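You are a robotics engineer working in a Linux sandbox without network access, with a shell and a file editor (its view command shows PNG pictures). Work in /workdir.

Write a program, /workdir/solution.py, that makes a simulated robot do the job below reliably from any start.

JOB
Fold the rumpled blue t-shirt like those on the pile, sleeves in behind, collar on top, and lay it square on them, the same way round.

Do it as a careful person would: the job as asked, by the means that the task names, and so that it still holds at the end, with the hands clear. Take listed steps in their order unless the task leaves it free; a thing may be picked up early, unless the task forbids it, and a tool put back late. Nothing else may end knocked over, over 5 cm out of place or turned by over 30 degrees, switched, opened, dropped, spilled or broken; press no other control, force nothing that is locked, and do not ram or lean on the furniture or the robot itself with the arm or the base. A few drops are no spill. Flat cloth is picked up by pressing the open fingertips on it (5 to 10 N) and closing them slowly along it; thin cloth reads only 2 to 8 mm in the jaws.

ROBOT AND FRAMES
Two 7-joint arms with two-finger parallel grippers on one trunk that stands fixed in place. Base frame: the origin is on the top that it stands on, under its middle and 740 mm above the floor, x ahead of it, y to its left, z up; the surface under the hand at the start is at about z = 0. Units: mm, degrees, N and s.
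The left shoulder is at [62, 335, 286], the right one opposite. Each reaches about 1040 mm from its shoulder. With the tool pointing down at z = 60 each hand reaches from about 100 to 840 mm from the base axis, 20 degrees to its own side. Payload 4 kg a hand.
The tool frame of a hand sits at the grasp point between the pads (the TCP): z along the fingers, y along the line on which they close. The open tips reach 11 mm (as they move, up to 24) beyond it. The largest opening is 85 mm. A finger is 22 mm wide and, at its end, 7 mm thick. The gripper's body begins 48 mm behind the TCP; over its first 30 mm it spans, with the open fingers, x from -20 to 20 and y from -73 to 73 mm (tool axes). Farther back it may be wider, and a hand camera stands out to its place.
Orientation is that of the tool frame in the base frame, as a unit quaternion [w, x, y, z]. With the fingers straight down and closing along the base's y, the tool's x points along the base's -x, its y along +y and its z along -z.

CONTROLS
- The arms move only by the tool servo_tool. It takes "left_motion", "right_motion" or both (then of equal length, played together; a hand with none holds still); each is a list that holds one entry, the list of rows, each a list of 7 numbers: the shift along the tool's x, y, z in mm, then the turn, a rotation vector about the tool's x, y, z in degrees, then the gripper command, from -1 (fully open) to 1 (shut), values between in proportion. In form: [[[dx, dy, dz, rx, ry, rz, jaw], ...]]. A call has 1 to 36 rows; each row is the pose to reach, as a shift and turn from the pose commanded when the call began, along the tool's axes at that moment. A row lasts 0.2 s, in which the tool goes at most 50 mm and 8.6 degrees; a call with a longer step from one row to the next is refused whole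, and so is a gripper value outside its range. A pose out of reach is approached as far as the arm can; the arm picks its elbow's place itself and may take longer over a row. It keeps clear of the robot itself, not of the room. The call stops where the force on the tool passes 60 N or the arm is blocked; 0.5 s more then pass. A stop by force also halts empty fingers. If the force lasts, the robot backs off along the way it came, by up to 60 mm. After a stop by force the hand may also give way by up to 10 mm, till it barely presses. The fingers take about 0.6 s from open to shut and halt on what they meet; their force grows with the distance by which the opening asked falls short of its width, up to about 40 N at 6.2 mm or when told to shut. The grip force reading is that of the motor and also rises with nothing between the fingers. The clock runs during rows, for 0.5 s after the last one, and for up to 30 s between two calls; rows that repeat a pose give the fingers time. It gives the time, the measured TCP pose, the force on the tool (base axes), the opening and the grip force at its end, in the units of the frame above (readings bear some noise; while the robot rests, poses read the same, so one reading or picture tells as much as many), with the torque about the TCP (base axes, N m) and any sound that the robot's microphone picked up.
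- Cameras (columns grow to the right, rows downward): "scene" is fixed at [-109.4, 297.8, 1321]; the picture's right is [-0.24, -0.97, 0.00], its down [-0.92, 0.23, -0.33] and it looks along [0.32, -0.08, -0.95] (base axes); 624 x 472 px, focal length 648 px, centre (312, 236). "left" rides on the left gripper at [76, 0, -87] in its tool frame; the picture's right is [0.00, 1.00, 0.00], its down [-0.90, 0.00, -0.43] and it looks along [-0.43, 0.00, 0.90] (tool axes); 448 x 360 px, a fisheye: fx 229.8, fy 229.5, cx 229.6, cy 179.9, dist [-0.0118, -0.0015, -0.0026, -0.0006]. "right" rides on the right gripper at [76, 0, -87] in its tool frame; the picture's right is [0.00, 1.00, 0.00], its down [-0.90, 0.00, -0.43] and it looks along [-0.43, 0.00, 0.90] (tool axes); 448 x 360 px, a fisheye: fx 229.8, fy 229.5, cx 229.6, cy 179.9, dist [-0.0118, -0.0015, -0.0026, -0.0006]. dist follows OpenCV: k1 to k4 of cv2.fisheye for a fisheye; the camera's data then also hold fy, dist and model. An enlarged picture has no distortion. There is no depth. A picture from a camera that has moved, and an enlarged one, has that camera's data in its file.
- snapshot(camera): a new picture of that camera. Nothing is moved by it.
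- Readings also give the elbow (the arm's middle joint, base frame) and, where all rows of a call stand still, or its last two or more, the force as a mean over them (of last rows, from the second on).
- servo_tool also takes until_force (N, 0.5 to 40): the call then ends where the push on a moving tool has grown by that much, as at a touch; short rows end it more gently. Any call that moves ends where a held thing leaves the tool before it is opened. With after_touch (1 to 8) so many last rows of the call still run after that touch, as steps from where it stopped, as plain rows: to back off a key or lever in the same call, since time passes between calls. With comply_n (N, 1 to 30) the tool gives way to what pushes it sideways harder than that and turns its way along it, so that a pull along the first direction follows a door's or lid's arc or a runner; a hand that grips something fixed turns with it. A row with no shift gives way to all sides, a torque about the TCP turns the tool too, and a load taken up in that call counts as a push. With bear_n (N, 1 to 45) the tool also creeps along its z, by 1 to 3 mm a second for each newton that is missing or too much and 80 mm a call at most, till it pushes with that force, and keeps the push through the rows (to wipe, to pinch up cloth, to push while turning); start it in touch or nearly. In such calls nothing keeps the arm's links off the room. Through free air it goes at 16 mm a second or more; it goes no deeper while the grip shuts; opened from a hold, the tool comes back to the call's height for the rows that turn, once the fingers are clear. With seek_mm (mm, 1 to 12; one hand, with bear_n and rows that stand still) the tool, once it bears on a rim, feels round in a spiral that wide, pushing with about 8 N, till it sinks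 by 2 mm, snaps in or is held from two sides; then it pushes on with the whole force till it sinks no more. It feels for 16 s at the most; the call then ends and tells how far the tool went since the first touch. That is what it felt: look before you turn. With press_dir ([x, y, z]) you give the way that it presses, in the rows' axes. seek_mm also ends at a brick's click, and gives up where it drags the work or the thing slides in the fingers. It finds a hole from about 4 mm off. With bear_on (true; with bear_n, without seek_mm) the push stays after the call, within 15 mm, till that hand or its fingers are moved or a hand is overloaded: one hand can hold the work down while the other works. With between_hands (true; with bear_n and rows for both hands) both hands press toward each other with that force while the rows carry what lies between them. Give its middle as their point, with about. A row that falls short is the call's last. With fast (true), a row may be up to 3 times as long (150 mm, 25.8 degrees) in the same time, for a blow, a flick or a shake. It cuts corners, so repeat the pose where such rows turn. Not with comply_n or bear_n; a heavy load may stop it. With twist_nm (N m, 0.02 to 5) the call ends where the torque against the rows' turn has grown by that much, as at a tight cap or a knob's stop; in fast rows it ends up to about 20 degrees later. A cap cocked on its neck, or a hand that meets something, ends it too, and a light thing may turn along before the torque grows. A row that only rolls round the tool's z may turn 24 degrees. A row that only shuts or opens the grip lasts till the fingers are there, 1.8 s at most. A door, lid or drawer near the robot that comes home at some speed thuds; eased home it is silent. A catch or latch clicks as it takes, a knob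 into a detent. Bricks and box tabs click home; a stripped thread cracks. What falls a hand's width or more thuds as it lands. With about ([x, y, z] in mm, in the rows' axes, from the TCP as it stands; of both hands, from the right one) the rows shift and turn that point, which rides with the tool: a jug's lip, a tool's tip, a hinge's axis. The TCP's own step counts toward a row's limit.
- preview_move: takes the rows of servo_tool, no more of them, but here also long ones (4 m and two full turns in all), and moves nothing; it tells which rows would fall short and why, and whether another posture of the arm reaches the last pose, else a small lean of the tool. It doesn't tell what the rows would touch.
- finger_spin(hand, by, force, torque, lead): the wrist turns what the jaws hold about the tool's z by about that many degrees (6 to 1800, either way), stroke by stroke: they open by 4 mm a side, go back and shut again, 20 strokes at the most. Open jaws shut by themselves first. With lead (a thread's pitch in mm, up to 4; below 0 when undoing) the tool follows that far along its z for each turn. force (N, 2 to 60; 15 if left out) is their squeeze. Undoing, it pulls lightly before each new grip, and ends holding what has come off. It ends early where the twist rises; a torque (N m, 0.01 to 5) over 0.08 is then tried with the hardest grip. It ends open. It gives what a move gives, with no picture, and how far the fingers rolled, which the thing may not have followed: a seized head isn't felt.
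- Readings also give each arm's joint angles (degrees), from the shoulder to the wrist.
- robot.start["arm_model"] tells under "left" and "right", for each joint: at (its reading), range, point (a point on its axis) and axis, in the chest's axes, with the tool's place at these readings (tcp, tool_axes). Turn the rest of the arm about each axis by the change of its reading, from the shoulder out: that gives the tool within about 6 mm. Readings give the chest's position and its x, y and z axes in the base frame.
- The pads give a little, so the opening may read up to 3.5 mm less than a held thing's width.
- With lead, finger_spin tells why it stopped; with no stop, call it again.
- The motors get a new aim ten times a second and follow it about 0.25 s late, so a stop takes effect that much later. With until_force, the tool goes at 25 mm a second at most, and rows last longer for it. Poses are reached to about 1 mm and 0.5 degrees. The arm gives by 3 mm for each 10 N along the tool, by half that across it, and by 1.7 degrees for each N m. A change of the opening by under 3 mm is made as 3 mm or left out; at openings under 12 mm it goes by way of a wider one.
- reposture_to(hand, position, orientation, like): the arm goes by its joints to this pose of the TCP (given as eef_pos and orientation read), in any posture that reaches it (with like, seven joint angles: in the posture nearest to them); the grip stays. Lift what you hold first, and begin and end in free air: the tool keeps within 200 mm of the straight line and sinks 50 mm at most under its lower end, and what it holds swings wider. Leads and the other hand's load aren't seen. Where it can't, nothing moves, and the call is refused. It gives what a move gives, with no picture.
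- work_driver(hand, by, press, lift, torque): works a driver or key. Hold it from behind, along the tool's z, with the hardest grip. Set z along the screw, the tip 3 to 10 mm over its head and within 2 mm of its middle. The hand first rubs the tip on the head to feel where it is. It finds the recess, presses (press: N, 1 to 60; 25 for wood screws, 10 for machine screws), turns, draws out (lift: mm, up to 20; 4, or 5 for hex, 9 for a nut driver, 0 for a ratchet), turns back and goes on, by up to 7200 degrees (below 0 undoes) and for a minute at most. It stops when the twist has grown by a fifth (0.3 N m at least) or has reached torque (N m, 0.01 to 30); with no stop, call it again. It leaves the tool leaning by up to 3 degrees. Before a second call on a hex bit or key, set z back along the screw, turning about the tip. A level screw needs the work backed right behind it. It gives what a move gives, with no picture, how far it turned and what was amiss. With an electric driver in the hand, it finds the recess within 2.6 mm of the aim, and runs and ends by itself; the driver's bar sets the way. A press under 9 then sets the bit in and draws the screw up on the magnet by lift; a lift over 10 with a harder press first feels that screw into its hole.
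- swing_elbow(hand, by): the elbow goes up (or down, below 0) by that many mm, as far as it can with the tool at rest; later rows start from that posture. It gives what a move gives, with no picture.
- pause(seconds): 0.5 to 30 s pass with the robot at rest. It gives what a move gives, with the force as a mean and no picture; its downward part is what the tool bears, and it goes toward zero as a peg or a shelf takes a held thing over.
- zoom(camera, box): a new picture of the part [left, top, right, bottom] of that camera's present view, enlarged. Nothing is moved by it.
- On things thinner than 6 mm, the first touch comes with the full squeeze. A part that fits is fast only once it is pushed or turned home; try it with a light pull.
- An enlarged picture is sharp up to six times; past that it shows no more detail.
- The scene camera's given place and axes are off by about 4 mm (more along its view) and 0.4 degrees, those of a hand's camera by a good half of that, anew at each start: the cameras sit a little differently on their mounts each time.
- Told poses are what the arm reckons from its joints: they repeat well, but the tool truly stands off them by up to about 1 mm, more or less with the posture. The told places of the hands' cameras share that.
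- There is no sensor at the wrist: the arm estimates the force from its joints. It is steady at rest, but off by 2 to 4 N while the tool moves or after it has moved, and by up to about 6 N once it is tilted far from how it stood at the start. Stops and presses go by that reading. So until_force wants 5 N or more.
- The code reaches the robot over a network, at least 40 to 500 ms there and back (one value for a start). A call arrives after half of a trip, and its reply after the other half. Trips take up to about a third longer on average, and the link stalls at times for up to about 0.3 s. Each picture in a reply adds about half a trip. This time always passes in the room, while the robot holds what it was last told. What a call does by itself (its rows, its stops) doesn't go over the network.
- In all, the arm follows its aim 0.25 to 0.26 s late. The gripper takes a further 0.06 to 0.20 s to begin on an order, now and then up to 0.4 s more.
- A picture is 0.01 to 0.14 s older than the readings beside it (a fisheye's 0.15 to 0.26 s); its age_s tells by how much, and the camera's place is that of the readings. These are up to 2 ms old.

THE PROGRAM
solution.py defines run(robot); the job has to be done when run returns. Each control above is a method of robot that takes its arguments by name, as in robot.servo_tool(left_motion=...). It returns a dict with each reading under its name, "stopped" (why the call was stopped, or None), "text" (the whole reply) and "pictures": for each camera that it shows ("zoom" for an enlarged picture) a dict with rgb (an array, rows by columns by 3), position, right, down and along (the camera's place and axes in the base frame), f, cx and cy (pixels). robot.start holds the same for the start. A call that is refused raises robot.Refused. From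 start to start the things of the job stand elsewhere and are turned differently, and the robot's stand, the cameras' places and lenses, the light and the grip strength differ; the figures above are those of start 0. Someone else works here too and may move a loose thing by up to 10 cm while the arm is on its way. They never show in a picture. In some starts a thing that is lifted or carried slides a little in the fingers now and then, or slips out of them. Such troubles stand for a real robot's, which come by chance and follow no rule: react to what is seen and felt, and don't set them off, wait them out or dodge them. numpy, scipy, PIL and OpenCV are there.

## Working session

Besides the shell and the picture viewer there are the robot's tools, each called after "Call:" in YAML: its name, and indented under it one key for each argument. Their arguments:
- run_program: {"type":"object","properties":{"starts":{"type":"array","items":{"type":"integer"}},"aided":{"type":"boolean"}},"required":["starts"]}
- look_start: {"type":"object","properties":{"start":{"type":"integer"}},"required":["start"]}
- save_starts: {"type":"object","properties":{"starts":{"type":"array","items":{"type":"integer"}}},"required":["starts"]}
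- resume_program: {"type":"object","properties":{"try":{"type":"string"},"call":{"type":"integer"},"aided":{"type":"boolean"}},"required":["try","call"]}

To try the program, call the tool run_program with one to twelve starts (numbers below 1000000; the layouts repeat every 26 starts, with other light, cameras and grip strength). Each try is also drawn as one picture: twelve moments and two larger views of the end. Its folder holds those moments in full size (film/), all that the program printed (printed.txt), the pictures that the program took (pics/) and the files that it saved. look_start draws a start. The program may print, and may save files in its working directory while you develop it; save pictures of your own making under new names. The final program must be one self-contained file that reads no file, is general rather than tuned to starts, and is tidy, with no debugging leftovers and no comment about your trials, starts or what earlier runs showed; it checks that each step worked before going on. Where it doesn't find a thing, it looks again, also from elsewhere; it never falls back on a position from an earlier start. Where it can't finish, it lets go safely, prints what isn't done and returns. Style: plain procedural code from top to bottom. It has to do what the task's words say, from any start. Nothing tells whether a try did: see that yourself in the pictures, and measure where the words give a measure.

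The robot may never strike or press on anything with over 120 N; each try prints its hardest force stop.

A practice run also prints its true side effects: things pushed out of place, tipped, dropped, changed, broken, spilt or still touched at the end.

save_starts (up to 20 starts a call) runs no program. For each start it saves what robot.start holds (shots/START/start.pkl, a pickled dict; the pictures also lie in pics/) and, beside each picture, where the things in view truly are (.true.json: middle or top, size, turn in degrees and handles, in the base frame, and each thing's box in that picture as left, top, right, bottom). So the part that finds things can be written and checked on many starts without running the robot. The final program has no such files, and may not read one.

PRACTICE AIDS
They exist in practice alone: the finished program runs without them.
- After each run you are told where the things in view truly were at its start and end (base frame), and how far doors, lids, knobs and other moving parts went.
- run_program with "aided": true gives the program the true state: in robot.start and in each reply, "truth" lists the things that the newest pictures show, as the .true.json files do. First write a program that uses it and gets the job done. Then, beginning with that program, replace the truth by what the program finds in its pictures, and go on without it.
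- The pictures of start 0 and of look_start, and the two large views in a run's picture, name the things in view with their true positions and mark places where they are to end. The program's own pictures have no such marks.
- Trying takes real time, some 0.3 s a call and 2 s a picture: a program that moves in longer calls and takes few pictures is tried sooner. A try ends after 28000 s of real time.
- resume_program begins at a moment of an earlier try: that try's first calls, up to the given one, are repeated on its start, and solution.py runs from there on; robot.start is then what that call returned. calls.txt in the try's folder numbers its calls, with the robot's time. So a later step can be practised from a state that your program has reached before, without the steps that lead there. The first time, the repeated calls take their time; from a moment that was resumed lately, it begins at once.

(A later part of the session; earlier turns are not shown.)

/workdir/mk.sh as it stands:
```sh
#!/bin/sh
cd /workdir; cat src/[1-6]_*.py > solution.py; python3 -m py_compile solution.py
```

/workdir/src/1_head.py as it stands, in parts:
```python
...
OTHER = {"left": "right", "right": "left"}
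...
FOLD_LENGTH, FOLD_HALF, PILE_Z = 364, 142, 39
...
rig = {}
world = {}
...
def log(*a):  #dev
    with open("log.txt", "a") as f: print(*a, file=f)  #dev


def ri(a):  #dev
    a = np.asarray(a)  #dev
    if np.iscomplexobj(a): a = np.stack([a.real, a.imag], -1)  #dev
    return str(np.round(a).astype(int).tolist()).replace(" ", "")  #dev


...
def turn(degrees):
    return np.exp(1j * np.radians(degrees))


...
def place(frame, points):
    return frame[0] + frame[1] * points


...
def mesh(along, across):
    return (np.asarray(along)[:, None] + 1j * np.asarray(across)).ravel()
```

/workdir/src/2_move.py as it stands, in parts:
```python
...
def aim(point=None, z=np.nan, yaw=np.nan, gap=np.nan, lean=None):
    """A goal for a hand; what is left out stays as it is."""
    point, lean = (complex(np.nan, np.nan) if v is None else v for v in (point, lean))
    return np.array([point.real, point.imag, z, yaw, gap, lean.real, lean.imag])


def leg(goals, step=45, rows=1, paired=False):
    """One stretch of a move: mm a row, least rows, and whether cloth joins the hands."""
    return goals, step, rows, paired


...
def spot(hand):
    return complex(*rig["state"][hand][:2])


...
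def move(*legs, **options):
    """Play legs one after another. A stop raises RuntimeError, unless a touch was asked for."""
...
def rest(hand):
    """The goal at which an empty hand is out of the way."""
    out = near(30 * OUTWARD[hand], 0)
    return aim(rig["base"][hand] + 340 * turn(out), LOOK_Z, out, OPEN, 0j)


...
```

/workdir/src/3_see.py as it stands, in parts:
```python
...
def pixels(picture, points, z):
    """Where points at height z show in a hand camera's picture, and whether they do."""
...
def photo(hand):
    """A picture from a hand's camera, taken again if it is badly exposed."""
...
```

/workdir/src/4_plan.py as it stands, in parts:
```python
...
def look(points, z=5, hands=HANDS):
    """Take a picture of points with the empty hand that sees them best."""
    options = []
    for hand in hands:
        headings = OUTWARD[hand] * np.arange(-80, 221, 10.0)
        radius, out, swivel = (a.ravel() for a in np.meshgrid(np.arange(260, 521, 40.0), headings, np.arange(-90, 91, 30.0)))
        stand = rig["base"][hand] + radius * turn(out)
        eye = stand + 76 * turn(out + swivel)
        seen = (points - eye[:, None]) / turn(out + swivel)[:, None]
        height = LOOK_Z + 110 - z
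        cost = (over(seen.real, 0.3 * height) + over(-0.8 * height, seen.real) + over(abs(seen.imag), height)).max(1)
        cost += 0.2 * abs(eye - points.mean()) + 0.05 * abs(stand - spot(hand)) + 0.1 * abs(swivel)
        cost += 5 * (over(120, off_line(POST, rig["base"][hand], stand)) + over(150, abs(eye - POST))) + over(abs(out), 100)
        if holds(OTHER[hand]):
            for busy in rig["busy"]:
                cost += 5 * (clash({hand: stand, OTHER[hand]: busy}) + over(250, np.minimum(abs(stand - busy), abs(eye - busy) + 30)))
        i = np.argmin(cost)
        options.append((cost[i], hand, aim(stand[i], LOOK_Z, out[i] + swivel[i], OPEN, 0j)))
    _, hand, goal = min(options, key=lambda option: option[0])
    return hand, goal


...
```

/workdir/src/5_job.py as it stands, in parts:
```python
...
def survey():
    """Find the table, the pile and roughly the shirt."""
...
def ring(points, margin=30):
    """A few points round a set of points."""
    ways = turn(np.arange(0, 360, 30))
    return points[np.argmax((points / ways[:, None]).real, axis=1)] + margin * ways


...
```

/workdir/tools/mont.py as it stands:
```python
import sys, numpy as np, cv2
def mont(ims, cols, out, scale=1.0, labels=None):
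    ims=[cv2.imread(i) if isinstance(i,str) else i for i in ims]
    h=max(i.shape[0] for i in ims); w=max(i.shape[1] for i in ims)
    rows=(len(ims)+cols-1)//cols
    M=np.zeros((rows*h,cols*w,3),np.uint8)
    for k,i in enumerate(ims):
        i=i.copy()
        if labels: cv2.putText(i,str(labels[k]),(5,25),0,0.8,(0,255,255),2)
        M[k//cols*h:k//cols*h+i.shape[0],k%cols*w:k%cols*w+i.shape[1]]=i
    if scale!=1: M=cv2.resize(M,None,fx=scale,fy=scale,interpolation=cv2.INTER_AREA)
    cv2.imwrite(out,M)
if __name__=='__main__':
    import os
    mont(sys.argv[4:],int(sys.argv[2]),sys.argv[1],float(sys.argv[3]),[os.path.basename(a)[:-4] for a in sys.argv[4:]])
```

View /workdir/view/a.png

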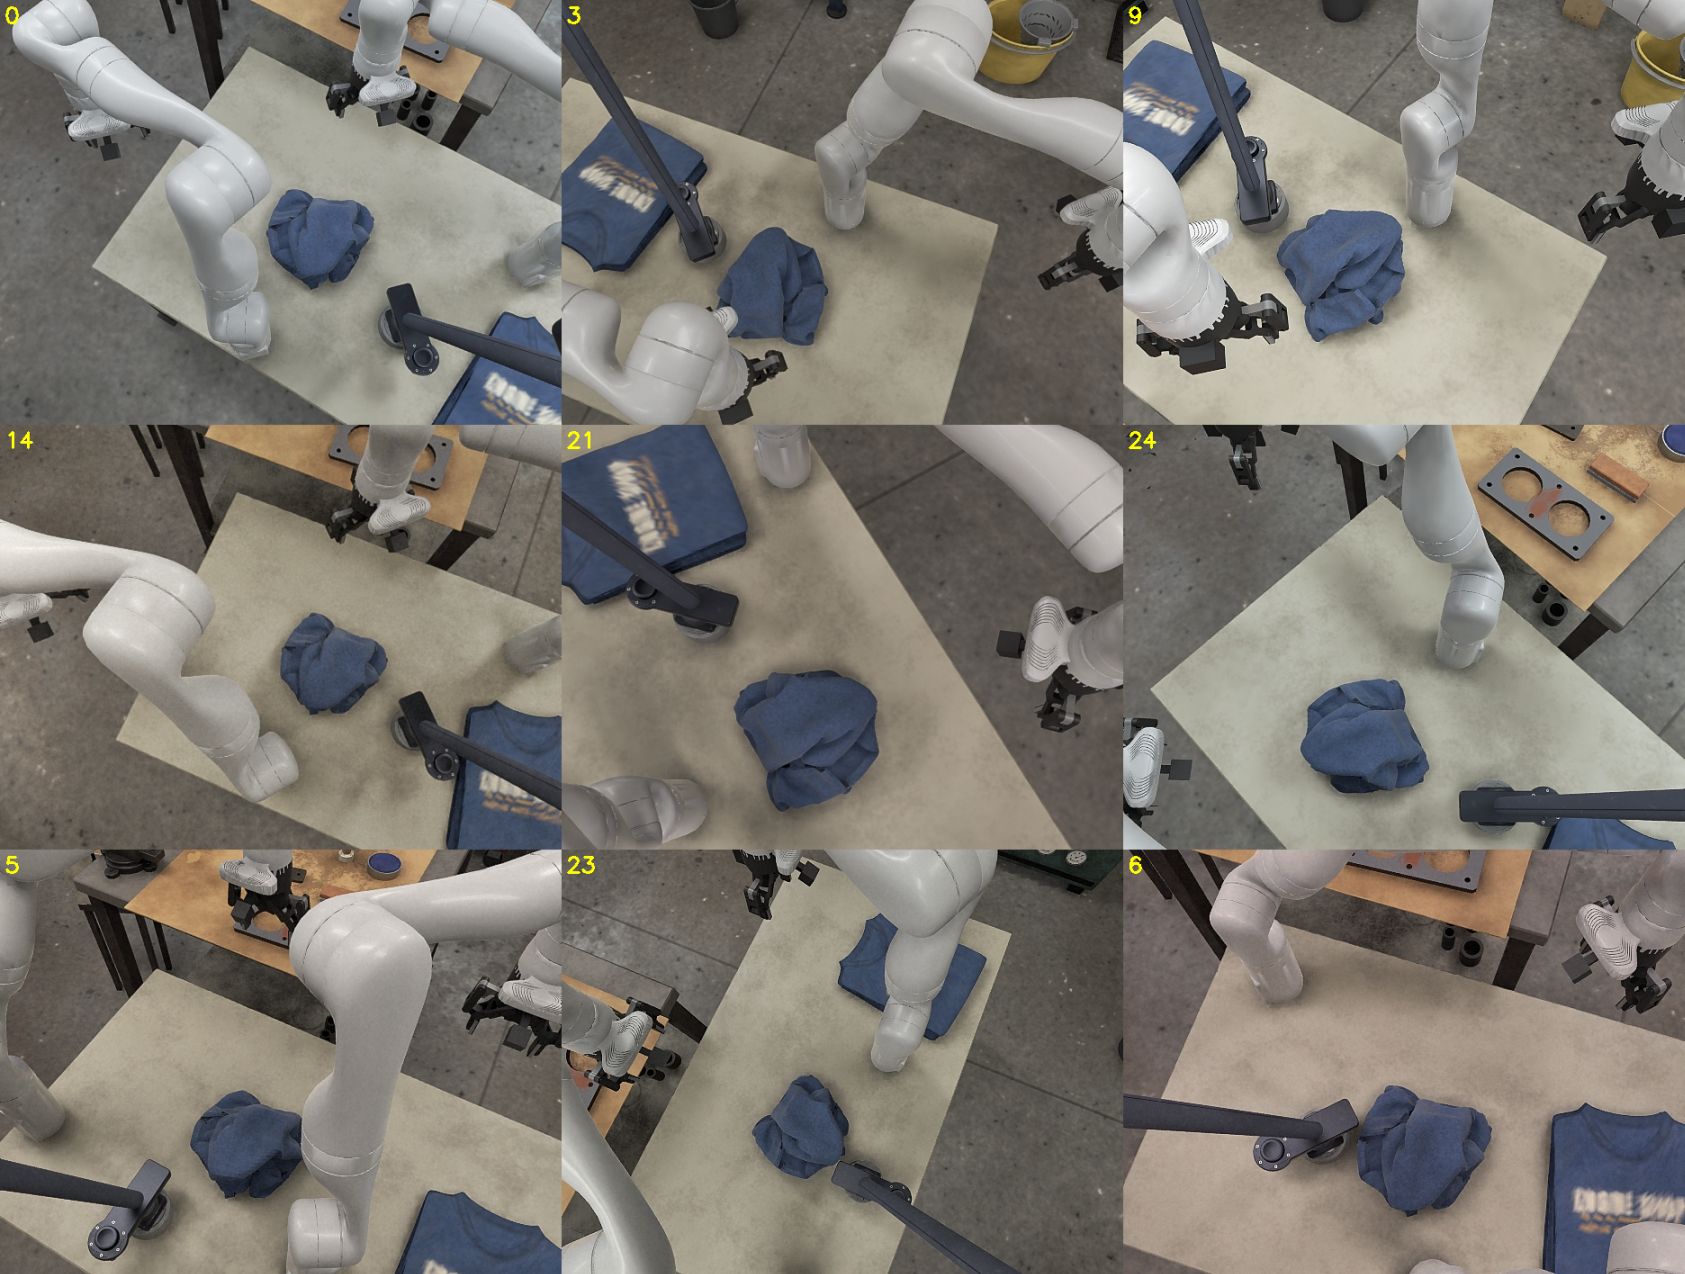

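```bash
cd /workdir; cp -r src src_009; sed -i 's/np.arange(-80, 221, 10.0)/np.arange(-80, 171, 10.0)/' src/4_plan.py; cat > src/6_dev.py <<'E'


def variants(robot):  #dev
    pass


def job():
    survey()
    pts = ring(place(world["pile"], mesh([0, -FOLD_LENGTH], [-FOLD_HALF, FOLD_HALF])), 30)
    hand, goal = look(pts, 40)
    log("look", hand, ri(goal))
    move(leg({hand: goal, OTHER[hand]: rest(OTHER[hand])}, 100), leg({}, rows=1))
    for k in range(3):
        p = photo(hand)
        c, r, _ = pixels(p, pts, 40)
        box = [max(0, int(c.min())), max(0, int(r.min())), min(447, int(c.max())), min(359, int(r.max()))]
        z = rig["robot"].zoom(camera=hand, box=box)
        log(box, {k: (v if k != "rgb" else v.shape) for k, v in z["pictures"]["zoom"].items()})
        out = turn(rig["state"][hand][3])
        if k < 2: move(leg({hand: aim(spot(hand) + (60j * out if k == 0 else -60j * out + 50 * out))}), leg({}, rows=1))
E
./mk.sh
```

```text
(no output)
```

Call:
run_program:
  starts: [0,3,9,14,21,24,5,15,23]

```text
start 0: the program ran to its end; ended at 43 s after 26 calls; force stops 0; side effects: none; picture: runs/010_start0/film.png
truly, at the start (base frame, mm): blue t-shirt middle [232.0, 141.0, 45.0], its own corners (two of the hem, then the upper outer ends) [[221.0, 144.0, 55.0], [229.0, 54.0, 1.0], [214.0, 121.0, 1.0], [356.0, 121.0, 1.0]], the middle of its top edge [269.0, 130.0, 4.0], 13% lying open
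truly, at the end (base frame, mm): blue t-shirt middle [232.0, 141.0, 45.0], its own corners (two of the hem, then the upper outer ends) [[221.0, 144.0, 55.0], [229.0, 54.0, 1.0], [214.0, 121.0, 1.0], [356.0, 121.0, 1.0]], the middle of its top edge [269.0, 130.0, 4.0], 13% lying open
EXC  649, in survey
    raise RuntimeError("I can't find the pile")
RuntimeError: I can't find the pile

start 3: the program ran to its end; ended at 25 s after 14 calls; force stops 0; side effects: none; picture: runs/010_start3/film.png
truly, at the start (base frame, mm): blue t-shirt middle [169.0, 120.0, 45.0], its own corners (two of the hem, then the upper outer ends) [[158.0, 124.0, 55.0], [166.0, 34.0, 2.0], [151.0, 100.0, 1.0], [293.0, 100.0, 1.0]], the middle of its top edge [206.0, 109.0, 4.0], 13% lying open
truly, at the end (base frame, mm): blue t-shirt middle [169.0, 120.0, 45.0], its own corners (two of the hem, then the upper outer ends) [[158.0, 124.0, 55.0], [166.0, 34.0, 2.0], [151.0, 100.0, 1.0], [293.0, 100.0, 1.0]], the middle of its top edge [206.0, 109.0, 4.0], 13% lying open
EXC  649, in survey
    raise RuntimeError("I can't find the pile")
RuntimeError: I can't find the pile

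start 9: the program ran to its end; ended at 50 s after 35 calls; force stops 0; side effects: none; picture: runs/010_start9/film.png
truly, at the start (base frame, mm): blue t-shirt middle [172.0, 158.0, 45.0], its own corners (two of the hem, then the upper outer ends) [[167.0, 169.0, 55.0], [108.0, 100.0, 2.0], [145.0, 157.0, 1.0], [245.0, 55.0, 1.0]], the middle of its top edge [190.0, 124.0, 4.0], 13% lying open
truly, at the end (base frame, mm): blue t-shirt middle [172.0, 158.0, 45.0], its own corners (two of the hem, then the upper outer ends) [[167.0, 169.0, 55.0], [108.0, 100.0, 2.0], [145.0, 157.0, 1.0], [245.0, 55.0, 1.0]], the middle of its top edge [190.0, 124.0, 4.0], 13% lying open; folded blue t-shirt middle [-276.0, -214.0, 29.0], turned -129.0 degrees

start 14: the program ran to its end; ended at 30 s after 24 calls; force stops 0; side effects: none; picture: runs/010_start14/film.png
truly, at the start (base frame, mm): blue t-shirt middle [203.0, 139.0, 45.0], its own corners (two of the hem, then the upper outer ends) [[194.0, 147.0, 55.0], [168.0, 60.0, 2.0], [179.0, 128.0, 1.0], [311.0, 75.0, 1.0]], the middle of its top edge [234.0, 115.0, 4.0], 13% lying open
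truly, at the end (base frame, mm): blue t-shirt middle [203.0, 139.0, 45.0], its own corners (two of the hem, then the upper outer ends) [[194.0, 147.0, 55.0], [168.0, 60.0, 2.0], [179.0, 128.0, 1.0], [311.0, 75.0, 1.0]], the middle of its top edge [234.0, 115.0, 4.0], 13% lying open

start 21: the program ran to its end; ended at 25 s after 14 calls; force stops 0; side effects: none; picture: runs/010_start21/film.png
truly, at the start (base frame, mm): blue t-shirt middle [257.0, -150.0, 45.0], its own corners (two of the hem, then the upper outer ends) [[265.0, -140.0, 55.0], [178.0, -116.0, 2.0], [246.0, -126.0, 1.0], [194.0, -258.0, 1.0]], the middle of its top edge [234.0, -181.0, 4.0], 13% lying open
truly, at the end (base frame, mm): blue t-shirt middle [257.0, -150.0, 45.0], its own corners (two of the hem, then the upper outer ends) [[265.0, -140.0, 55.0], [178.0, -116.0, 2.0], [246.0, -126.0, 1.0], [194.0, -258.0, 1.0]], the middle of its top edge [234.0, -181.0, 4.0], 13% lying open; sanding stone middle [-268.0, -651.0, 177.0], turned -40.0 degrees; blank steel bracket middle [-162.0, -799.0, 168.0], turned -33.0 degrees; felt dauber middle [-339.0, -820.0, 201.0], turned -45.0 degrees; layout dye pad middle [-417.0, -743.0, 176.0], turned 15.0 degrees; cardboard sheet middle [-270.0, -892.0, 162.0], turned -45.0 degrees
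EXC  649, in survey
    raise RuntimeError("I can't find the pile")
RuntimeError: I can't find the pile

start 24: the program ran to its end; ended at 36 s after 24 calls; force stops 0; side effects: none; picture: runs/010_start24/film.png
truly, at the start (base frame, mm): blue t-shirt middle [271.0, -133.0, 45.0], its own corners (two of the hem, then the upper outer ends) [[282.0, -127.0, 55.0], [208.0, -74.0, 2.0], [268.0, -107.0, 1.0], [174.0, -214.0, 1.0]], the middle of its top edge [239.0, -154.0, 4.0], 13% lying open
truly, at the end (base frame, mm): blue t-shirt middle [271.0, -133.0, 45.0], its own corners (two of the hem, then the upper outer ends) [[282.0, -127.0, 55.0], [208.0, -74.0, 2.0], [268.0, -107.0, 1.0], [174.0, -214.0, 1.0]], the middle of its top edge [239.0, -154.0, 4.0], 13% lying open

start 5: the program ran to its end; ended at 29 s after 22 calls; force stops 0; side effects: none; picture: runs/010_start5/film.png
truly, at the start (base frame, mm): blue t-shirt middle [205.0, -102.0, 45.0], its own corners (two of the hem, then the upper outer ends) [[194.0, -103.0, 55.0], [241.0, -180.0, 2.0], [198.0, -127.0, 1.0], [325.0, -63.0, 1.0]], the middle of its top edge [243.0, -95.0, 4.0], 13% lying open; sanding stone middle [850.0, -30.0, 177.0], turned 95.0 degrees
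truly, at the end (base frame, mm): blue t-shirt middle [205.0, -102.0, 45.0], its own corners (two of the hem, then the upper outer ends) [[194.0, -103.0, 55.0], [241.0, -180.0, 2.0], [198.0, -127.0, 1.0], [325.0, -63.0, 1.0]], the middle of its top edge [243.0, -95.0, 4.0], 13% lying open; folded blue t-shirt middle [152.0, -617.0, 29.0], turned -90.0 degrees; folded blue t-shirt middle [170.0, -613.0, 9.0], turned -92.0 degrees

start 15: the program ran to its end; ended at 35 s after 22 calls; force stops 0; side effects: none; picture: runs/010_start15/film.png
truly, at the start (base frame, mm): blue t-shirt middle [163.0, -62.0, 45.0], its own corners (two of the hem, then the upper outer ends) [[152.0, -65.0, 55.0], [207.0, -137.0, 2.0], [158.0, -88.0, 1.0], [278.0, -12.0, 1.0]], the middle of its top edge [200.0, -51.0, 4.0], 13% lying open; folded blue t-shirt middle [244.0, -606.0, 29.0], turned -86.0 degrees; folded blue t-shirt middle [260.0, -597.0, 9.0], turned -89.0 degrees; sanding stone middle [900.0, -30.0, 177.0], turned 95.0 degrees; blank steel bracket middle [930.0, 150.0, 168.0], turned 102.0 degrees
truly, at the end (base frame, mm): blue t-shirt middle [163.0, -62.0, 45.0], its own corners (two of the hem, then the upper outer ends) [[152.0, -65.0, 55.0], [207.0, -137.0, 2.0], [158.0, -88.0, 1.0], [278.0, -12.0, 1.0]], the middle of its top edge [200.0, -51.0, 4.0], 13% lying open; folded blue t-shirt middle [244.0, -606.0, 29.0], turned -86.0 degrees; folded blue t-shirt middle [260.0, -597.0, 9.0], turned -89.0 degrees

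start 23: the program ran to its end; ended at 40 s after 22 calls; force stops 0; side effects: none; picture: runs/010_start23/film.png
truly, at the start (base frame, mm): blue t-shirt middle [174.0, -49.0, 45.0], its own corners (two of the hem, then the upper outer ends) [[162.0, -48.0, 55.0], [189.0, -134.0, 2.0], [161.0, -72.0, 1.0], [300.0, -42.0, 1.0]], the middle of its top edge [213.0, -52.0, 4.0], 13% lying open; sanding stone middle [850.0, -30.0, 177.0], turned 95.0 degrees
truly, at the end (base frame, mm): blue t-shirt middle [174.0, -49.0, 45.0], its own corners (two of the hem, then the upper outer ends) [[162.0, -48.0, 55.0], [189.0, -134.0, 2.0], [161.0, -72.0, 1.0], [300.0, -42.0, 1.0]], the middle of its top edge [213.0, -52.0, 4.0], 13% lying open; folded blue t-shirt middle [97.0, -581.0, 29.0], turned -98.0 degrees; folded blue t-shirt middle [113.0, -582.0, 9.0], turned -100.0 degrees
```

```bash
cd /workdir; for s in 0 3 9 14 21 24 5 15 23; do echo "== $s"; grep -v 'snap' runs/010_start$s/log.txt | cut -c1-260 | grep -v '^  File\|^    \w\|^Trace' | head -16; done | cut -c1-230; ls runs/010_start9/pics | tail; cat runs/010_start9/pics/*zoom*.json | head -40
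```

```text
== 0
  1 t 8.4 real 8  l[354,500,424] f[0,0,1] o85.1 J[-30,4,0,81,0,95,0] r[376,18,353] f[0,0,0] o85.1 J[48,22,1,71,0,87,132]
  2 t 16.1 real 16  l[354,500,424] f[0,0,2] o85.1 J[-30,4,0,81,0,95,0] r[354,-500,424] f[1,1,-1] o85.1 J[-25,4,6,82,-1,95,1]
  3 t 17.5 real 18  l[389,520,423] f[0,1,0] o85.1 J[-30,9,1,75,0,96,0] r[389,-520,424] f[-1,1,-1] o85.1 J[-29,9,1,75,0,96,0]
  6 t 20.8 real 25  l[427,232,424] f[-1,1,0] o85.1 J[0,10,-19,74,3,96,-3] r[427,-231,423] f[1,-1,-1] o85.1 J[0,10,-19,74,4,96,-4]
  9 t 24.6 real 31  l[158,697,424] f[-1,2,0] o85.1 J[-55,9,25,76,-4,96,5] r[158,-696,426] f[1,0,0] o85.1 J[-55,9,25,76,-4,96,4]
table [117,-32]@45.0 (np.float64(625.0), np.float64(350.0))
  12 t 27.9 real 37  l[354,500,424] f[0,2,0] o85.1 J[-27,3,3,82,0,95,0] r[-139,-496,426] f[1,-1,-1] o85.1 J[-83,-14,43,93,9,96,-14]
  14 t 29.7 real 41  l[354,500,424] f[0,2,-1] o85.1 J[-27,3,3,82,0,95,0] r[-139,-496,426] f[1,-1,-1] o85.1 J[-83,-13,43,93,9,96,-14]
  16 t 33.1 real 45  l[-209,599,424] f[0,1,0] o85.1 J[-95,11,52,76,-9,97,10] r[-208,-598,427] f[2,2,0] o85.1 J[-91,12,58,76,-10,97,12]
table [131,-18]@45.0 (np.float64(605.0), np.float64(350.0))
  19 t 37.0 real 53  l[354,500,424] f[-1,1,-1] o85.1 J[-27,4,4,81,0,95,1] r[-139,-496,426] f[0,-1,0] o85.1 J[-81,-14,44,93,10,97,-15]
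  21 t 38.8 real 56  l[354,500,424] f[-1,1,-1] o85.1 J[-27,4,4,81,0,95,1] r[-139,-496,426] f[0,-1,0] o85.1 J[-81,-14,44,93,10,97,-15]
  23 t 40.9 real 60  l[355,500,423] f[-1,2,0] o85.1 J[-27,4,4,81,0,95,1] r[-235,-499,426] f[1,0,-1] o85.1 J[-88,4,70,83,-4,95,7]
  25 t 42.7 real 63  l[355,500,424] f[-1,2,-1] o85.1 J[-27,4,4,81,0,95,1] r[-235,-499,426] f[1,0,-1] o85.1 J[-88,4,69,83,-4,95,7]
    ~~~^^
    ~~~~~~^^
== 3
  1 t 7.7 real 7  l[354,500,425] f[3,1,-1] o85.1 J[-24,4,7,81,-1,95,1] r[375,25,326] f[0,0,0] o85.1 J[49,23,1,74,0,83,132]
  2 t 15.1 real 16  l[354,500,424] f[3,0,-1] o85.1 J[-24,4,7,81,-1,95,1] r[355,-501,424] f[0,0,1] o85.1 J[-26,4,5,81,0,95,1]
  3 t 16.4 real 18  l[389,520,423] f[2,0,-1] o85.1 J[-29,9,1,75,0,96,0] r[388,-519,424] f[-1,0,1] o85.1 J[-26,9,5,75,-1,96,1]
  6 t 18.6 real 24  l[427,231,423] f[1,1,0] o85.1 J[0,10,-19,74,4,96,-3] r[427,-231,425] f[1,1,2] o85.1 J[0,10,-19,74,3,96,-3]
  9 t 21.6 real 29  l[159,696,425] f[2,0,1] o85.1 J[-55,9,25,76,-4,96,4] r[157,-696,424] f[2,1,1] o85.1 J[-55,9,25,76,-4,96,5]
table [61,-23]@46.5 (np.float64(600.0), np.float64(345.0))
  12 t 24.2 real 35  l[-208,599,425] f[3,1,0] o85.1 J[-96,11,51,76,-9,97,10] r[-210,-596,424] f[-1,0,1] o85.1 J[-96,11,51,76,-8,97,10]
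table [60,-18]@45.0 (np.float64(605.0), np.float64(350.0))
    ~~~^^
    ~~~~~~^^
RuntimeError: I can't find the pile

== 9
  1 t 8.1 real 8  l[354,500,424] f[0,2,-1] o85.3 J[-26,4,4,81,0,95,0] r[376,9,377] f[0,0,0] o85.3 J[47,21,1,68,0,91,133]
  2 t 15.7 real 16  l[354,500,424] f[0,1,-1] o85.3 J[-26,4,4,81,0,95,0] r[355,-500,424] f[2,1,1] o85.3 J[-21,3,10,82,-1,95,1]
  3 t 17.0 real 18  l[389,519,424] f[-1,0,0] o85.3 J[-27,9,4,75,-1,96,1] r[389,-520,424] f[-1,1,2] o85.3 J[-22,9,11,75,-2,96,2]
  6 t 19.8 real 25  l[426,230,425] f[-2,1,-1] o85.3 J[2,10,-16,74,3,96,-2] r[427,-231,424] f[-1,1,1] o85.3 J[7,10,-10,74,2,96,-2]
  9 t 23.2 real 31  l[159,697,423] f[-2,-1,0] o85.3 J[-53,10,28,75,-4,96,5] r[158,-696,425] f[-2,0,1] o85.3 J[-49,9,33,76,-5,96,6]
table [60,-18]@45.0 (np.float64(605.0), np.float64(350.0))
  12 t 26.4 real 37  l[60,590,424] f[2,0,1] o85.3 J[-48,-10,34,92,5,96,82] r[355,-499,424] f[0,1,2] o85.3 J[-20,4,10,81,0,95,1]
  14 t 27.9 real 40  l[60,590,424] f[2,1,2] o85.3 J[-48,-10,34,92,5,96,82] r[354,-500,424] f[0,1,2] o85.3 J[-20,4,10,81,0,95,1]
  16 t 31.4 real 45  l[-208,600,422] f[1,-1,0] o85.3 J[-86,14,67,76,-13,98,16] r[-209,-597,424] f[0,0,0] o85.3 J[-89,13,61,76,-11,97,13]
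table [64,-14]@45.0 (np.float64(600.0), np.float64(350.0))
  19 t 35.7 real 52  l[15,586,424] f[-3,1,0] o85.3 J[-51,-11,38,93,6,96,80] r[354,-500,424] f[0,0,2] o85.3 J[-19,3,12,82,0,95,1]
  21 t 38.0 real 55  l[15,586,424] f[-3,1,0] o85.3 J[-51,-11,38,93,6,96,80] r[354,-499,424] f[-1,1,2] o85.3 J[-19,3,12,82,0,95,1]
  23 t 41.3 real 60  l[355,499,424] f[-1,1,0] o85.3 J[-24,4,7,82,-1,95,1] r[-275,-387,425] f[-1,0,1] o85.3 J[-103,7,78,83,-7,96,40]
pile [-271,-217]@-40.3 miss 4.3 0.23
  25 t 43.2 real 63  l[355,499,424] f[-1,1,0] o85.3 J[-24,4,7,82,-1,95,1] r[-275,-387,425] f[1,0,1] o85.3 J[-100,8,83,83,-8,96,12]
pile [-273,-217]@-40.0 miss 4.4 0.24
== 14
  1 t 7.8 real 8  l[354,500,424] f[2,0,0] o85.3 J[-24,4,7,81,0,95,1] r[376,14,334] f[0,0,0] o85.3 J[49,22,2,74,-1,84,133]
  2 t 15.2 real 16  l[354,500,424] f[1,1,0] o85.3 J[-24,4,7,81,0,95,1] r[355,-500,424] f[1,-2,0] o85.3 J[-28,4,3,81,0,95,0]
  3 t 16.4 real 18  l[389,520,423] f[0,-1,1] o85.3 J[-29,9,1,75,0,96,1] r[388,-520,424] f[0,-2,0] o85.3 J[-28,9,3,75,0,96,1]
  6 t 18.7 real 24  l[425,231,424] f[0,0,2] o85.3 J[0,10,-19,75,3,96,-3] r[426,-232,425] f[1,-2,-1] o85.3 J[2,10,-17,74,3,96,-3]
  9 t 21.6 real 30  l[159,697,424] f[0,0,2] o85.3 J[-55,9,25,76,-4,96,5] r[158,-697,425] f[2,-2,1] o85.3 J[-57,9,23,75,-4,96,4]
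table [60,-25]@45.0 (np.float64(610.0), np.float64(355.0))
  12 t 23.9 real 35  l[354,500,424] f[0,0,1] o85.3 J[-27,4,3,82,0,95,1] r[-140,-497,425] f[0,0,-1] o85.3 J[-84,-12,43,92,8,97,-13]
pile [-210,-176]@-36.3 miss 4.7 0.20
  14 t 25.3 real 38  l[354,500,424] f[0,0,1] o85.3 J[-27,4,4,81,0,95,1] r[-185,-419,425] f[1,-1,0] o85.3 J[-91,-16,50,93,12,98,-19]
pile [-213,-174]@-35.2 miss 4.5 0.24
look right [-314,-396,400,-200,85,0,0]
  16 t 27.0 real 41  l[354,500,424] f[0,-1,1] o85.3 J[-27,4,4,82,0,95,1] r[-314,-396,425] f[0,-2,0] o85.3 J[-118,16,72,76,-15,99,-12]
[243, 15, 411, 217] {'position': array([-385.1, -372. ,  511.3]), 'right': array([ 0.3373,  0.9414, -0.0027]), 'down': array([ 0.8514, -0.3038,  0.4276]), 'along': array([ 0.4017, -0.1465, -0.904 ]), 'f': 297.4, 'cx': 3.6, 'cy': 3
  18 t 28.5 real 45  l[354,500,424] f[0,-1,1] o85.3 J[-27,4,4,82,0,95,1] r[-335,-453,425] f[0,0,0] o85.3 J[-119,22,70,70,-20,101,-17]
[269, 20, 425, 215] {'position': array([-405.7, -428.4,  511.2]), 'right': array([ 0.3443,  0.9389, -0.0014]), 'down': array([ 0.849 , -0.3107,  0.4274]), 'along': array([ 0.4009, -0.1483, -0.9041]), 'f': 190.2, 'cx': 40.0, 'cy': 
  20 t 30.0 real 48  l[354,500,424] f[0,-1,1] o85.3 J[-27,4,4,82,0,95,1] r[-362,-380,426] f[1,0,1] o85.3 J[-133,23,68,68,-22,102,-6]
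== 21
  1 t 7.9 real 9  l[354,500,424] f[0,0,1] o85.2 J[-27,3,3,82,0,95,0] r[385,-439,315] f[0,0,0] o85.2 J[36,7,62,101,-6,76,-152]
  2 t 16.3 real 18  l[354,500,424] f[0,0,1] o85.2 J[-27,3,3,82,0,95,0] r[354,-500,424] f[0,-1,0] o85.2 J[-24,4,7,81,0,95,1]
  3 t 17.5 real 19  l[389,520,424] f[1,-1,1] o85.2 J[-28,9,4,75,-1,96,1] r[389,-520,424] f[-2,0,1] o85.2 J[-29,9,1,75,0,96,1]
  6 t 19.6 real 25  l[427,231,425] f[-2,-1,1] o85.2 J[2,10,-17,74,2,96,-3] r[425,-231,424] f[-1,-1,2] o85.2 J[0,10,-19,75,3,96,-3]
  9 t 22.6 real 30  l[160,697,423] f[0,1,1] o85.2 J[-57,9,22,75,-4,96,4] r[159,-698,424] f[-1,0,1] o85.2 J[-55,9,25,76,-4,96,5]
table [-64,64]@45.0 (np.float64(345.0), np.float64(775.0))
  12 t 24.9 real 36  l[-208,600,426] f[-2,1,0] o85.2 J[-95,11,51,76,-8,97,10] r[-208,-601,423] f[0,0,2] o85.2 J[-96,12,50,76,-9,97,10]
table [53,-60]@45.0 (np.float64(350.0), np.float64(605.0))
    ~~~^^
    ~~~~~~^^
RuntimeError: I can't find the pile

== 24
  1 t 7.9 real 8  l[354,500,424] f[0,0,-2] o85.3 J[-26,3,5,82,0,95,1] r[437,-573,321] f[0,0,0] o85.3 J[-14,20,28,81,-9,81,-138]
  2 t 15.8 real 17  l[354,500,424] f[0,0,-2] o85.3 J[-26,4,5,82,0,95,1] r[354,-500,424] f[0,0,1] o85.3 J[-23,3,8,82,-1,95,1]
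  3 t 17.2 real 19  l[389,519,424] f[1,-1,-1] o85.3 J[-26,9,5,75,-1,96,1] r[389,-520,424] f[1,1,0] o85.3 J[-23,9,9,75,-1,96,2]
  6 t 20.1 real 25  l[427,231,424] f[-2,-2,0] o85.3 J[3,10,-15,75,2,96,-3] r[426,-231,423] f[2,-1,1] o85.3 J[5,10,-12,74,2,96,-2]
  9 t 23.7 real 31  l[157,696,425] f[1,-2,0] o85.3 J[-52,9,29,76,-4,96,5] r[157,-697,425] f[-1,0,1] o85.3 J[-50,9,31,76,-5,96,6]
table [-81,74]@45.0 (np.float64(350.0), np.float64(795.0))
  12 t 27.2 real 38  l[-107,527,425] f[0,0,-2] o85.3 J[-76,-12,42,93,8,96,-42] r[354,-500,424] f[0,0,0] o85.3 J[-22,4,9,82,0,95,0]
pile [-192,195]@-120.0 miss 5.2 0.19
  14 t 29.0 real 41  l[-184,417,425] f[0,-1,-1] o85.3 J[-79,-21,54,93,17,100,-26] r[354,-500,424] f[0,0,-1] o85.3 J[-22,4,9,82,0,95,0]
pile [-197,190]@-118.7 miss 4.2 0.33
look left [-184,419,400,160,85,0,0]
  16 t 30.7 real 44  l[-184,417,425] f[-1,-2,-1] o85.3 J[-79,-21,54,93,17,100,-26] r[354,-500,424] f[0,0,-1] o85.3 J[-22,4,9,82,0,95,0]
[62, 74, 235, 219] {'position': array([-255.8,  443. ,  512.4]), 'right': array([3.441e-01, 9.389e-01, 1.000e-04]), 'down': array([ 0.8468, -0.3105,  0.4318]), 'along': array([ 0.4055, -0.1485, -0.902 ]), 'f': 433.7, 'cx': 436.8, 
  18 t 32.8 real 48  l[-205,361,425] f[0,0,0] o85.3 J[-80,-26,57,92,22,102,-21] r[354,-500,424] f[0,0,-1] o85.3 J[-22,4,9,82,0,95,0]
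[79, 69, 265, 220] {'position': array([-276.8,  387.1,  512.1]), 'right': array([3.440e-01, 9.389e-01, 3.000e-04]), 'down': array([ 0.847 , -0.3105,  0.4316]), 'along': array([ 0.4053, -0.1483, -0.9021]), 'f': 432.5, 'cx': 374.5, 
  20 t 35.2 real 52  l[-231,435,426] f[0,-2,0] o85.3 J[-66,-16,73,87,16,98,-20] r[354,-500,424] f[0,0,-1] o85.3 J[-22,4,9,82,0,95,0]
== 5
  1 t 7.7 real 7  l[354,500,424] f[1,1,-1] o85.2 J[-25,4,5,81,0,95,1] r[432,-454,376] f[0,0,0] o85.2 J[30,16,66,83,-15,90,-144]
  2 t 15.7 real 16  l[354,500,424] f[1,1,-1] o85.2 J[-25,4,5,81,0,95,1] r[354,-500,424] f[0,-1,-2] o85.2 J[-24,4,6,82,-1,95,1]
  3 t 16.9 real 17  l[389,520,424] f[0,0,1] o85.2 J[-29,9,1,75,0,96,0] r[389,-520,424] f[1,2,-1] o85.2 J[-29,9,2,75,0,96,0]
  6 t 19.1 real 23  l[428,232,422] f[0,1,0] o85.2 J[0,10,-19,74,4,96,-4] r[426,-231,423] f[0,0,-1] o85.2 J[0,10,-18,75,3,96,-3]
  9 t 21.9 real 28  l[157,697,425] f[0,1,-1] o85.2 J[-55,9,25,76,-4,96,4] r[158,-697,425] f[-2,1,-1] o85.2 J[-54,9,26,76,-4,96,5]
table [205,-220]@0.0 (np.float64(350.0), np.float64(605.0))
  12 t 24.1 real 34  l[354,500,424] f[1,0,0] o85.2 J[-27,4,3,81,0,95,0] r[163,-612,425] f[0,1,-1] o85.2 J[-48,-3,21,87,1,95,-1]
pile [156,-619]@-0.3 miss 4.1 0.28
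look right [163,-612,400,-100,85,0,0]
  14 t 25.7 real 37  l[354,500,424] f[1,0,-1] o85.2 J[-27,4,3,81,0,95,0] r[163,-612,425] f[-1,1,0] o85.2 J[-49,-3,20,87,1,95,-31]
[123, 24, 329, 196] {'position': array([ 150.4, -686.9,  511.2]), 'right': array([-0.9849,  0.1734,  0.0018]), 'down': array([0.1574, 0.8902, 0.4276]), 'along': array([ 0.0726,  0.4214, -0.904 ]), 'f': 378.0, 'cx': 233.2, 'cy': 38
  16 t 27.1 real 40  l[354,500,424] f[1,0,-1] o85.2 J[-27,4,3,81,0,95,0] r[222,-623,424] f[-1,1,-1] o85.2 J[-45,3,17,82,-1,95,-38]
[148, 29, 350, 196] {'position': array([ 209.6, -698. ,  511. ]), 'right': array([-0.985 ,  0.1725,  0.0022]), 'down': array([0.1569, 0.8902, 0.4277]), 'along': array([ 0.0718,  0.4216, -0.904 ]), 'f': 388.0, 'cx': 172.7, 'cy': 38
  18 t 28.7 real 44  l[355,500,424] f[1,-1,-1] o85.2 J[-27,4,3,81,0,95,0] r[153,-661,425] f[0,0,0] o85.2 J[-53,4,24,81,-2,95,-24]
[124, 46, 326, 213] {'position': array([ 141.5, -736.4,  511.2]), 'right': array([-0.985 ,  0.173 ,  0.0014]), 'down': array([0.1569, 0.89  , 0.4282]), 'along': array([ 0.0727,  0.422 , -0.9037]), 'f': 410.7, 'cx': 235.9, 'cy': 34
== 15
  1 t 8.0 real 8  l[354,500,424] f[0,1,1] o85.1 J[-25,4,6,81,0,95,1] r[432,-473,299] f[0,0,0] o85.1 J[14,16,47,94,-12,75,-146]
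  2 t 16.3 real 16  l[354,500,424] f[-1,1,1] o85.1 J[-25,4,6,81,0,95,1] r[355,-500,424] f[1,0,1] o85.1 J[-22,3,10,82,-1,95,1]
  3 t 17.7 real 18  l[389,520,424] f[0,-2,2] o85.1 J[-26,9,6,75,-1,96,1] r[389,-519,423] f[1,0,1] o85.1 J[-22,9,10,75,-2,96,2]
  6 t 20.7 real 24  l[428,231,424] f[1,0,0] o85.1 J[3,10,-14,74,2,96,-3] r[426,-231,423] f[0,0,2] o85.1 J[6,10,-11,75,2,96,-2]
  9 t 24.2 real 30  l[158,696,423] f[0,1,1] o85.1 J[-52,9,29,76,-5,96,5] r[158,-697,424] f[1,0,1] o85.1 J[-49,10,32,76,-5,96,6]
table [250,-220]@0.0 (np.float64(355.0), np.float64(605.0))
  12 t 27.1 real 36  l[355,499,424] f[2,1,2] o85.1 J[-24,3,7,82,0,95,0] r[230,-624,424] f[0,0,2] o85.1 J[-38,3,24,82,-1,95,2]
pile [249,-608]@3.4 miss 4.0 0.30
look right [210,-590,400,-90,85,0,0]
  14 t 29.2 real 40  l[355,499,424] f[0,2,1] o85.1 J[-24,3,7,82,0,95,0] r[210,-590,424] f[1,-1,1] o85.1 J[-36,-3,23,88,1,95,-31]
[108, 23, 307, 186] {'position': array([ 209.1, -666.4,  510.1]), 'right': array([-1.    ,  0.0012,  0.002 ]), 'down': array([0.002 , 0.9033, 0.4291]), 'along': array([-0.0013,  0.4291, -0.9033]), 'f': 386.5, 'cx': 282.8, 'cy': 40
  16 t 31.4 real 44  l[355,499,424] f[0,2,1] o85.1 J[-24,3,7,82,0,95,0] r[270,-589,424] f[1,-1,1] o85.1 J[-33,2,20,83,-1,95,-38]
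[132, 27, 333, 186] {'position': array([ 269. , -665.7,  509.6]), 'right': array([-1.0e+00,  8.0e-04,  1.7e-03]), 'down': array([0.0015, 0.9033, 0.429 ]), 'along': array([-0.0012,  0.429 , -0.9033]), 'f': 392.9, 'cx': 216.1, 'cy':
  18 t 33.9 real 48  l[355,499,424] f[0,2,1] o85.1 J[-24,4,7,82,0,95,1] r[210,-640,424] f[0,1,1] o85.1 J[-40,4,26,82,-2,95,-24]
[109, 46, 307, 204] {'position': array([ 209.1, -716. ,  510.3]), 'right': array([-1.e+00,  9.e-04,  2.e-03]), 'down': array([0.0016, 0.9036, 0.4285]), 'along': array([-0.0014,  0.4285, -0.9036]), 'f': 414.9, 'cx': 280.8, 'cy': 35
== 23
  1 t 7.7 real 7  l[354,500,424] f[0,2,1] o85.2 J[-24,4,6,82,0,95,1] r[388,-453,362] f[0,0,0] o85.2 J[2,5,26,92,-2,84,-156]
  2 t 16.8 real 15  l[354,500,424] f[0,2,1] o85.2 J[-24,4,6,82,0,95,1] r[354,-500,424] f[0,1,0] o85.2 J[-26,4,5,81,0,95,1]
  3 t 18.4 real 17  l[389,520,424] f[-1,1,1] o85.2 J[-29,9,1,75,0,96,0] r[390,-520,424] f[0,1,0] o85.2 J[-29,9,2,75,0,96,0]
  6 t 22.0 real 24  l[426,230,423] f[-1,1,0] o85.2 J[0,10,-19,75,3,96,-3] r[427,-231,423] f[0,0,0] o85.2 J[0,10,-19,74,3,96,-3]
  9 t 26.3 real 32  l[158,697,424] f[0,1,0] o85.2 J[-55,9,25,76,-4,96,4] r[158,-697,425] f[1,0,-1] o85.2 J[-55,9,26,76,-4,96,5]
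table [205,-220]@0.0 (np.float64(350.0), np.float64(605.0))
  12 t 29.8 real 38  l[355,499,424] f[0,1,0] o85.2 J[-27,4,4,81,0,95,1] r[105,-586,423] f[0,0,0] o85.2 J[-56,-9,20,93,3,95,-4]
pile [100,-583]@-7.4 miss 4.1 0.23
look right [105,-586,400,-80,85,0,0]
  14 t 32.0 real 41  l[355,500,424] f[0,1,0] o85.2 J[-27,4,4,81,0,95,1] r[106,-586,423] f[1,0,0] o85.2 J[-56,-8,20,92,3,95,-4]
[124, 17, 344, 208] {'position': array([ 118.4, -661.4,  509.5]), 'right': array([-0.9843, -0.1767,  0.002 ]), 'down': array([-0.1589,  0.89  ,  0.4273]), 'along': array([-0.0773,  0.4203, -0.9041]), 'f': 340.7, 'cx': 212.5, 'cy':
  16 t 35.0 real 46  l[355,500,424] f[0,1,0] o85.2 J[-27,4,4,81,0,95,1] r[165,-576,424] f[0,0,-1] o85.2 J[-52,-7,13,91,2,95,-15]
[148, 14, 366, 208] {'position': array([ 177.4, -651.6,  510. ]), 'right': array([-0.9844, -0.1763,  0.0016]), 'down': array([-0.1587,  0.8902,  0.4272]), 'along': array([-0.0767,  0.4203, -0.9042]), 'f': 331.5, 'cx': 154.3, 'cy':
  18 t 38.1 real 51  l[355,500,424] f[0,1,0] o85.2 J[-27,4,4,81,0,95,1] r[114,-636,424] f[1,1,-1] o85.2 J[-57,-1,22,86,0,95,0]
[128, 39, 342, 224] {'position': array([ 126.9, -711.2,  510.2]), 'right': array([-0.9844, -0.1757,  0.0019]), 'down': array([-0.1581,  0.8904,  0.4269]), 'along': array([-0.0767,  0.4199, -0.9044]), 'f': 376.5, 'cx': 210.1, 'cy':
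035_zoom.json
035_zoom.png
037_right.json
037_right.png
038_zoom.json
038_zoom.png
041_right.json
041_right.png
042_zoom.json
042_zoom.png
{"position": [-350.8, -399.6, 511.2], "right": [-0.1719, 0.9851, -0.0007], "down": [0.889, 0.1555, 0.4307], "along": [0.4244, 0.0735, -0.9025], "f": 314.0, "cx": 75.3, "cy": 363.6, "age_s": 0.216}{"position": [-340.5, -458.9, 511.1], "right": [-0.1715, 0.9852, -0.0009], "down": [0.889, 0.1551, 0.431], "along": [0.4247, 0.0731, -0.9024], "f": 310.7, "cx": 26.7, "cy": 361.6, "age_s": 0.221}{"position": [-400.3, -408.2, 511.4], "right": [-0.1715, 0.9851, -0.0005], "down": [0.889, 0.155, 0.4307], "along": [0.4244, 0.0734, -0.9025], "f": 350.0, "cx": 77.3, "cy": 321.5, "age_s": 0.242}
```

```bash
cd /workdir; python3 - <<'E'
import sys,glob; sys.path[:0]=['tools']
from mont import mont
fs=[]
for i in (0,3,21,9): fs+=sorted(glob.glob(f'runs/010_start{i}/pics/*_left.png')+glob.glob(f'runs/010_start{i}/pics/*_right.png'))[6:11]
mont(fs,5,'view/a.png',0.8,[f.split('/')[1][9:]+' '+f.split('/')[-1][:-4] for f in fs])
E
```

```text
(no output)
```

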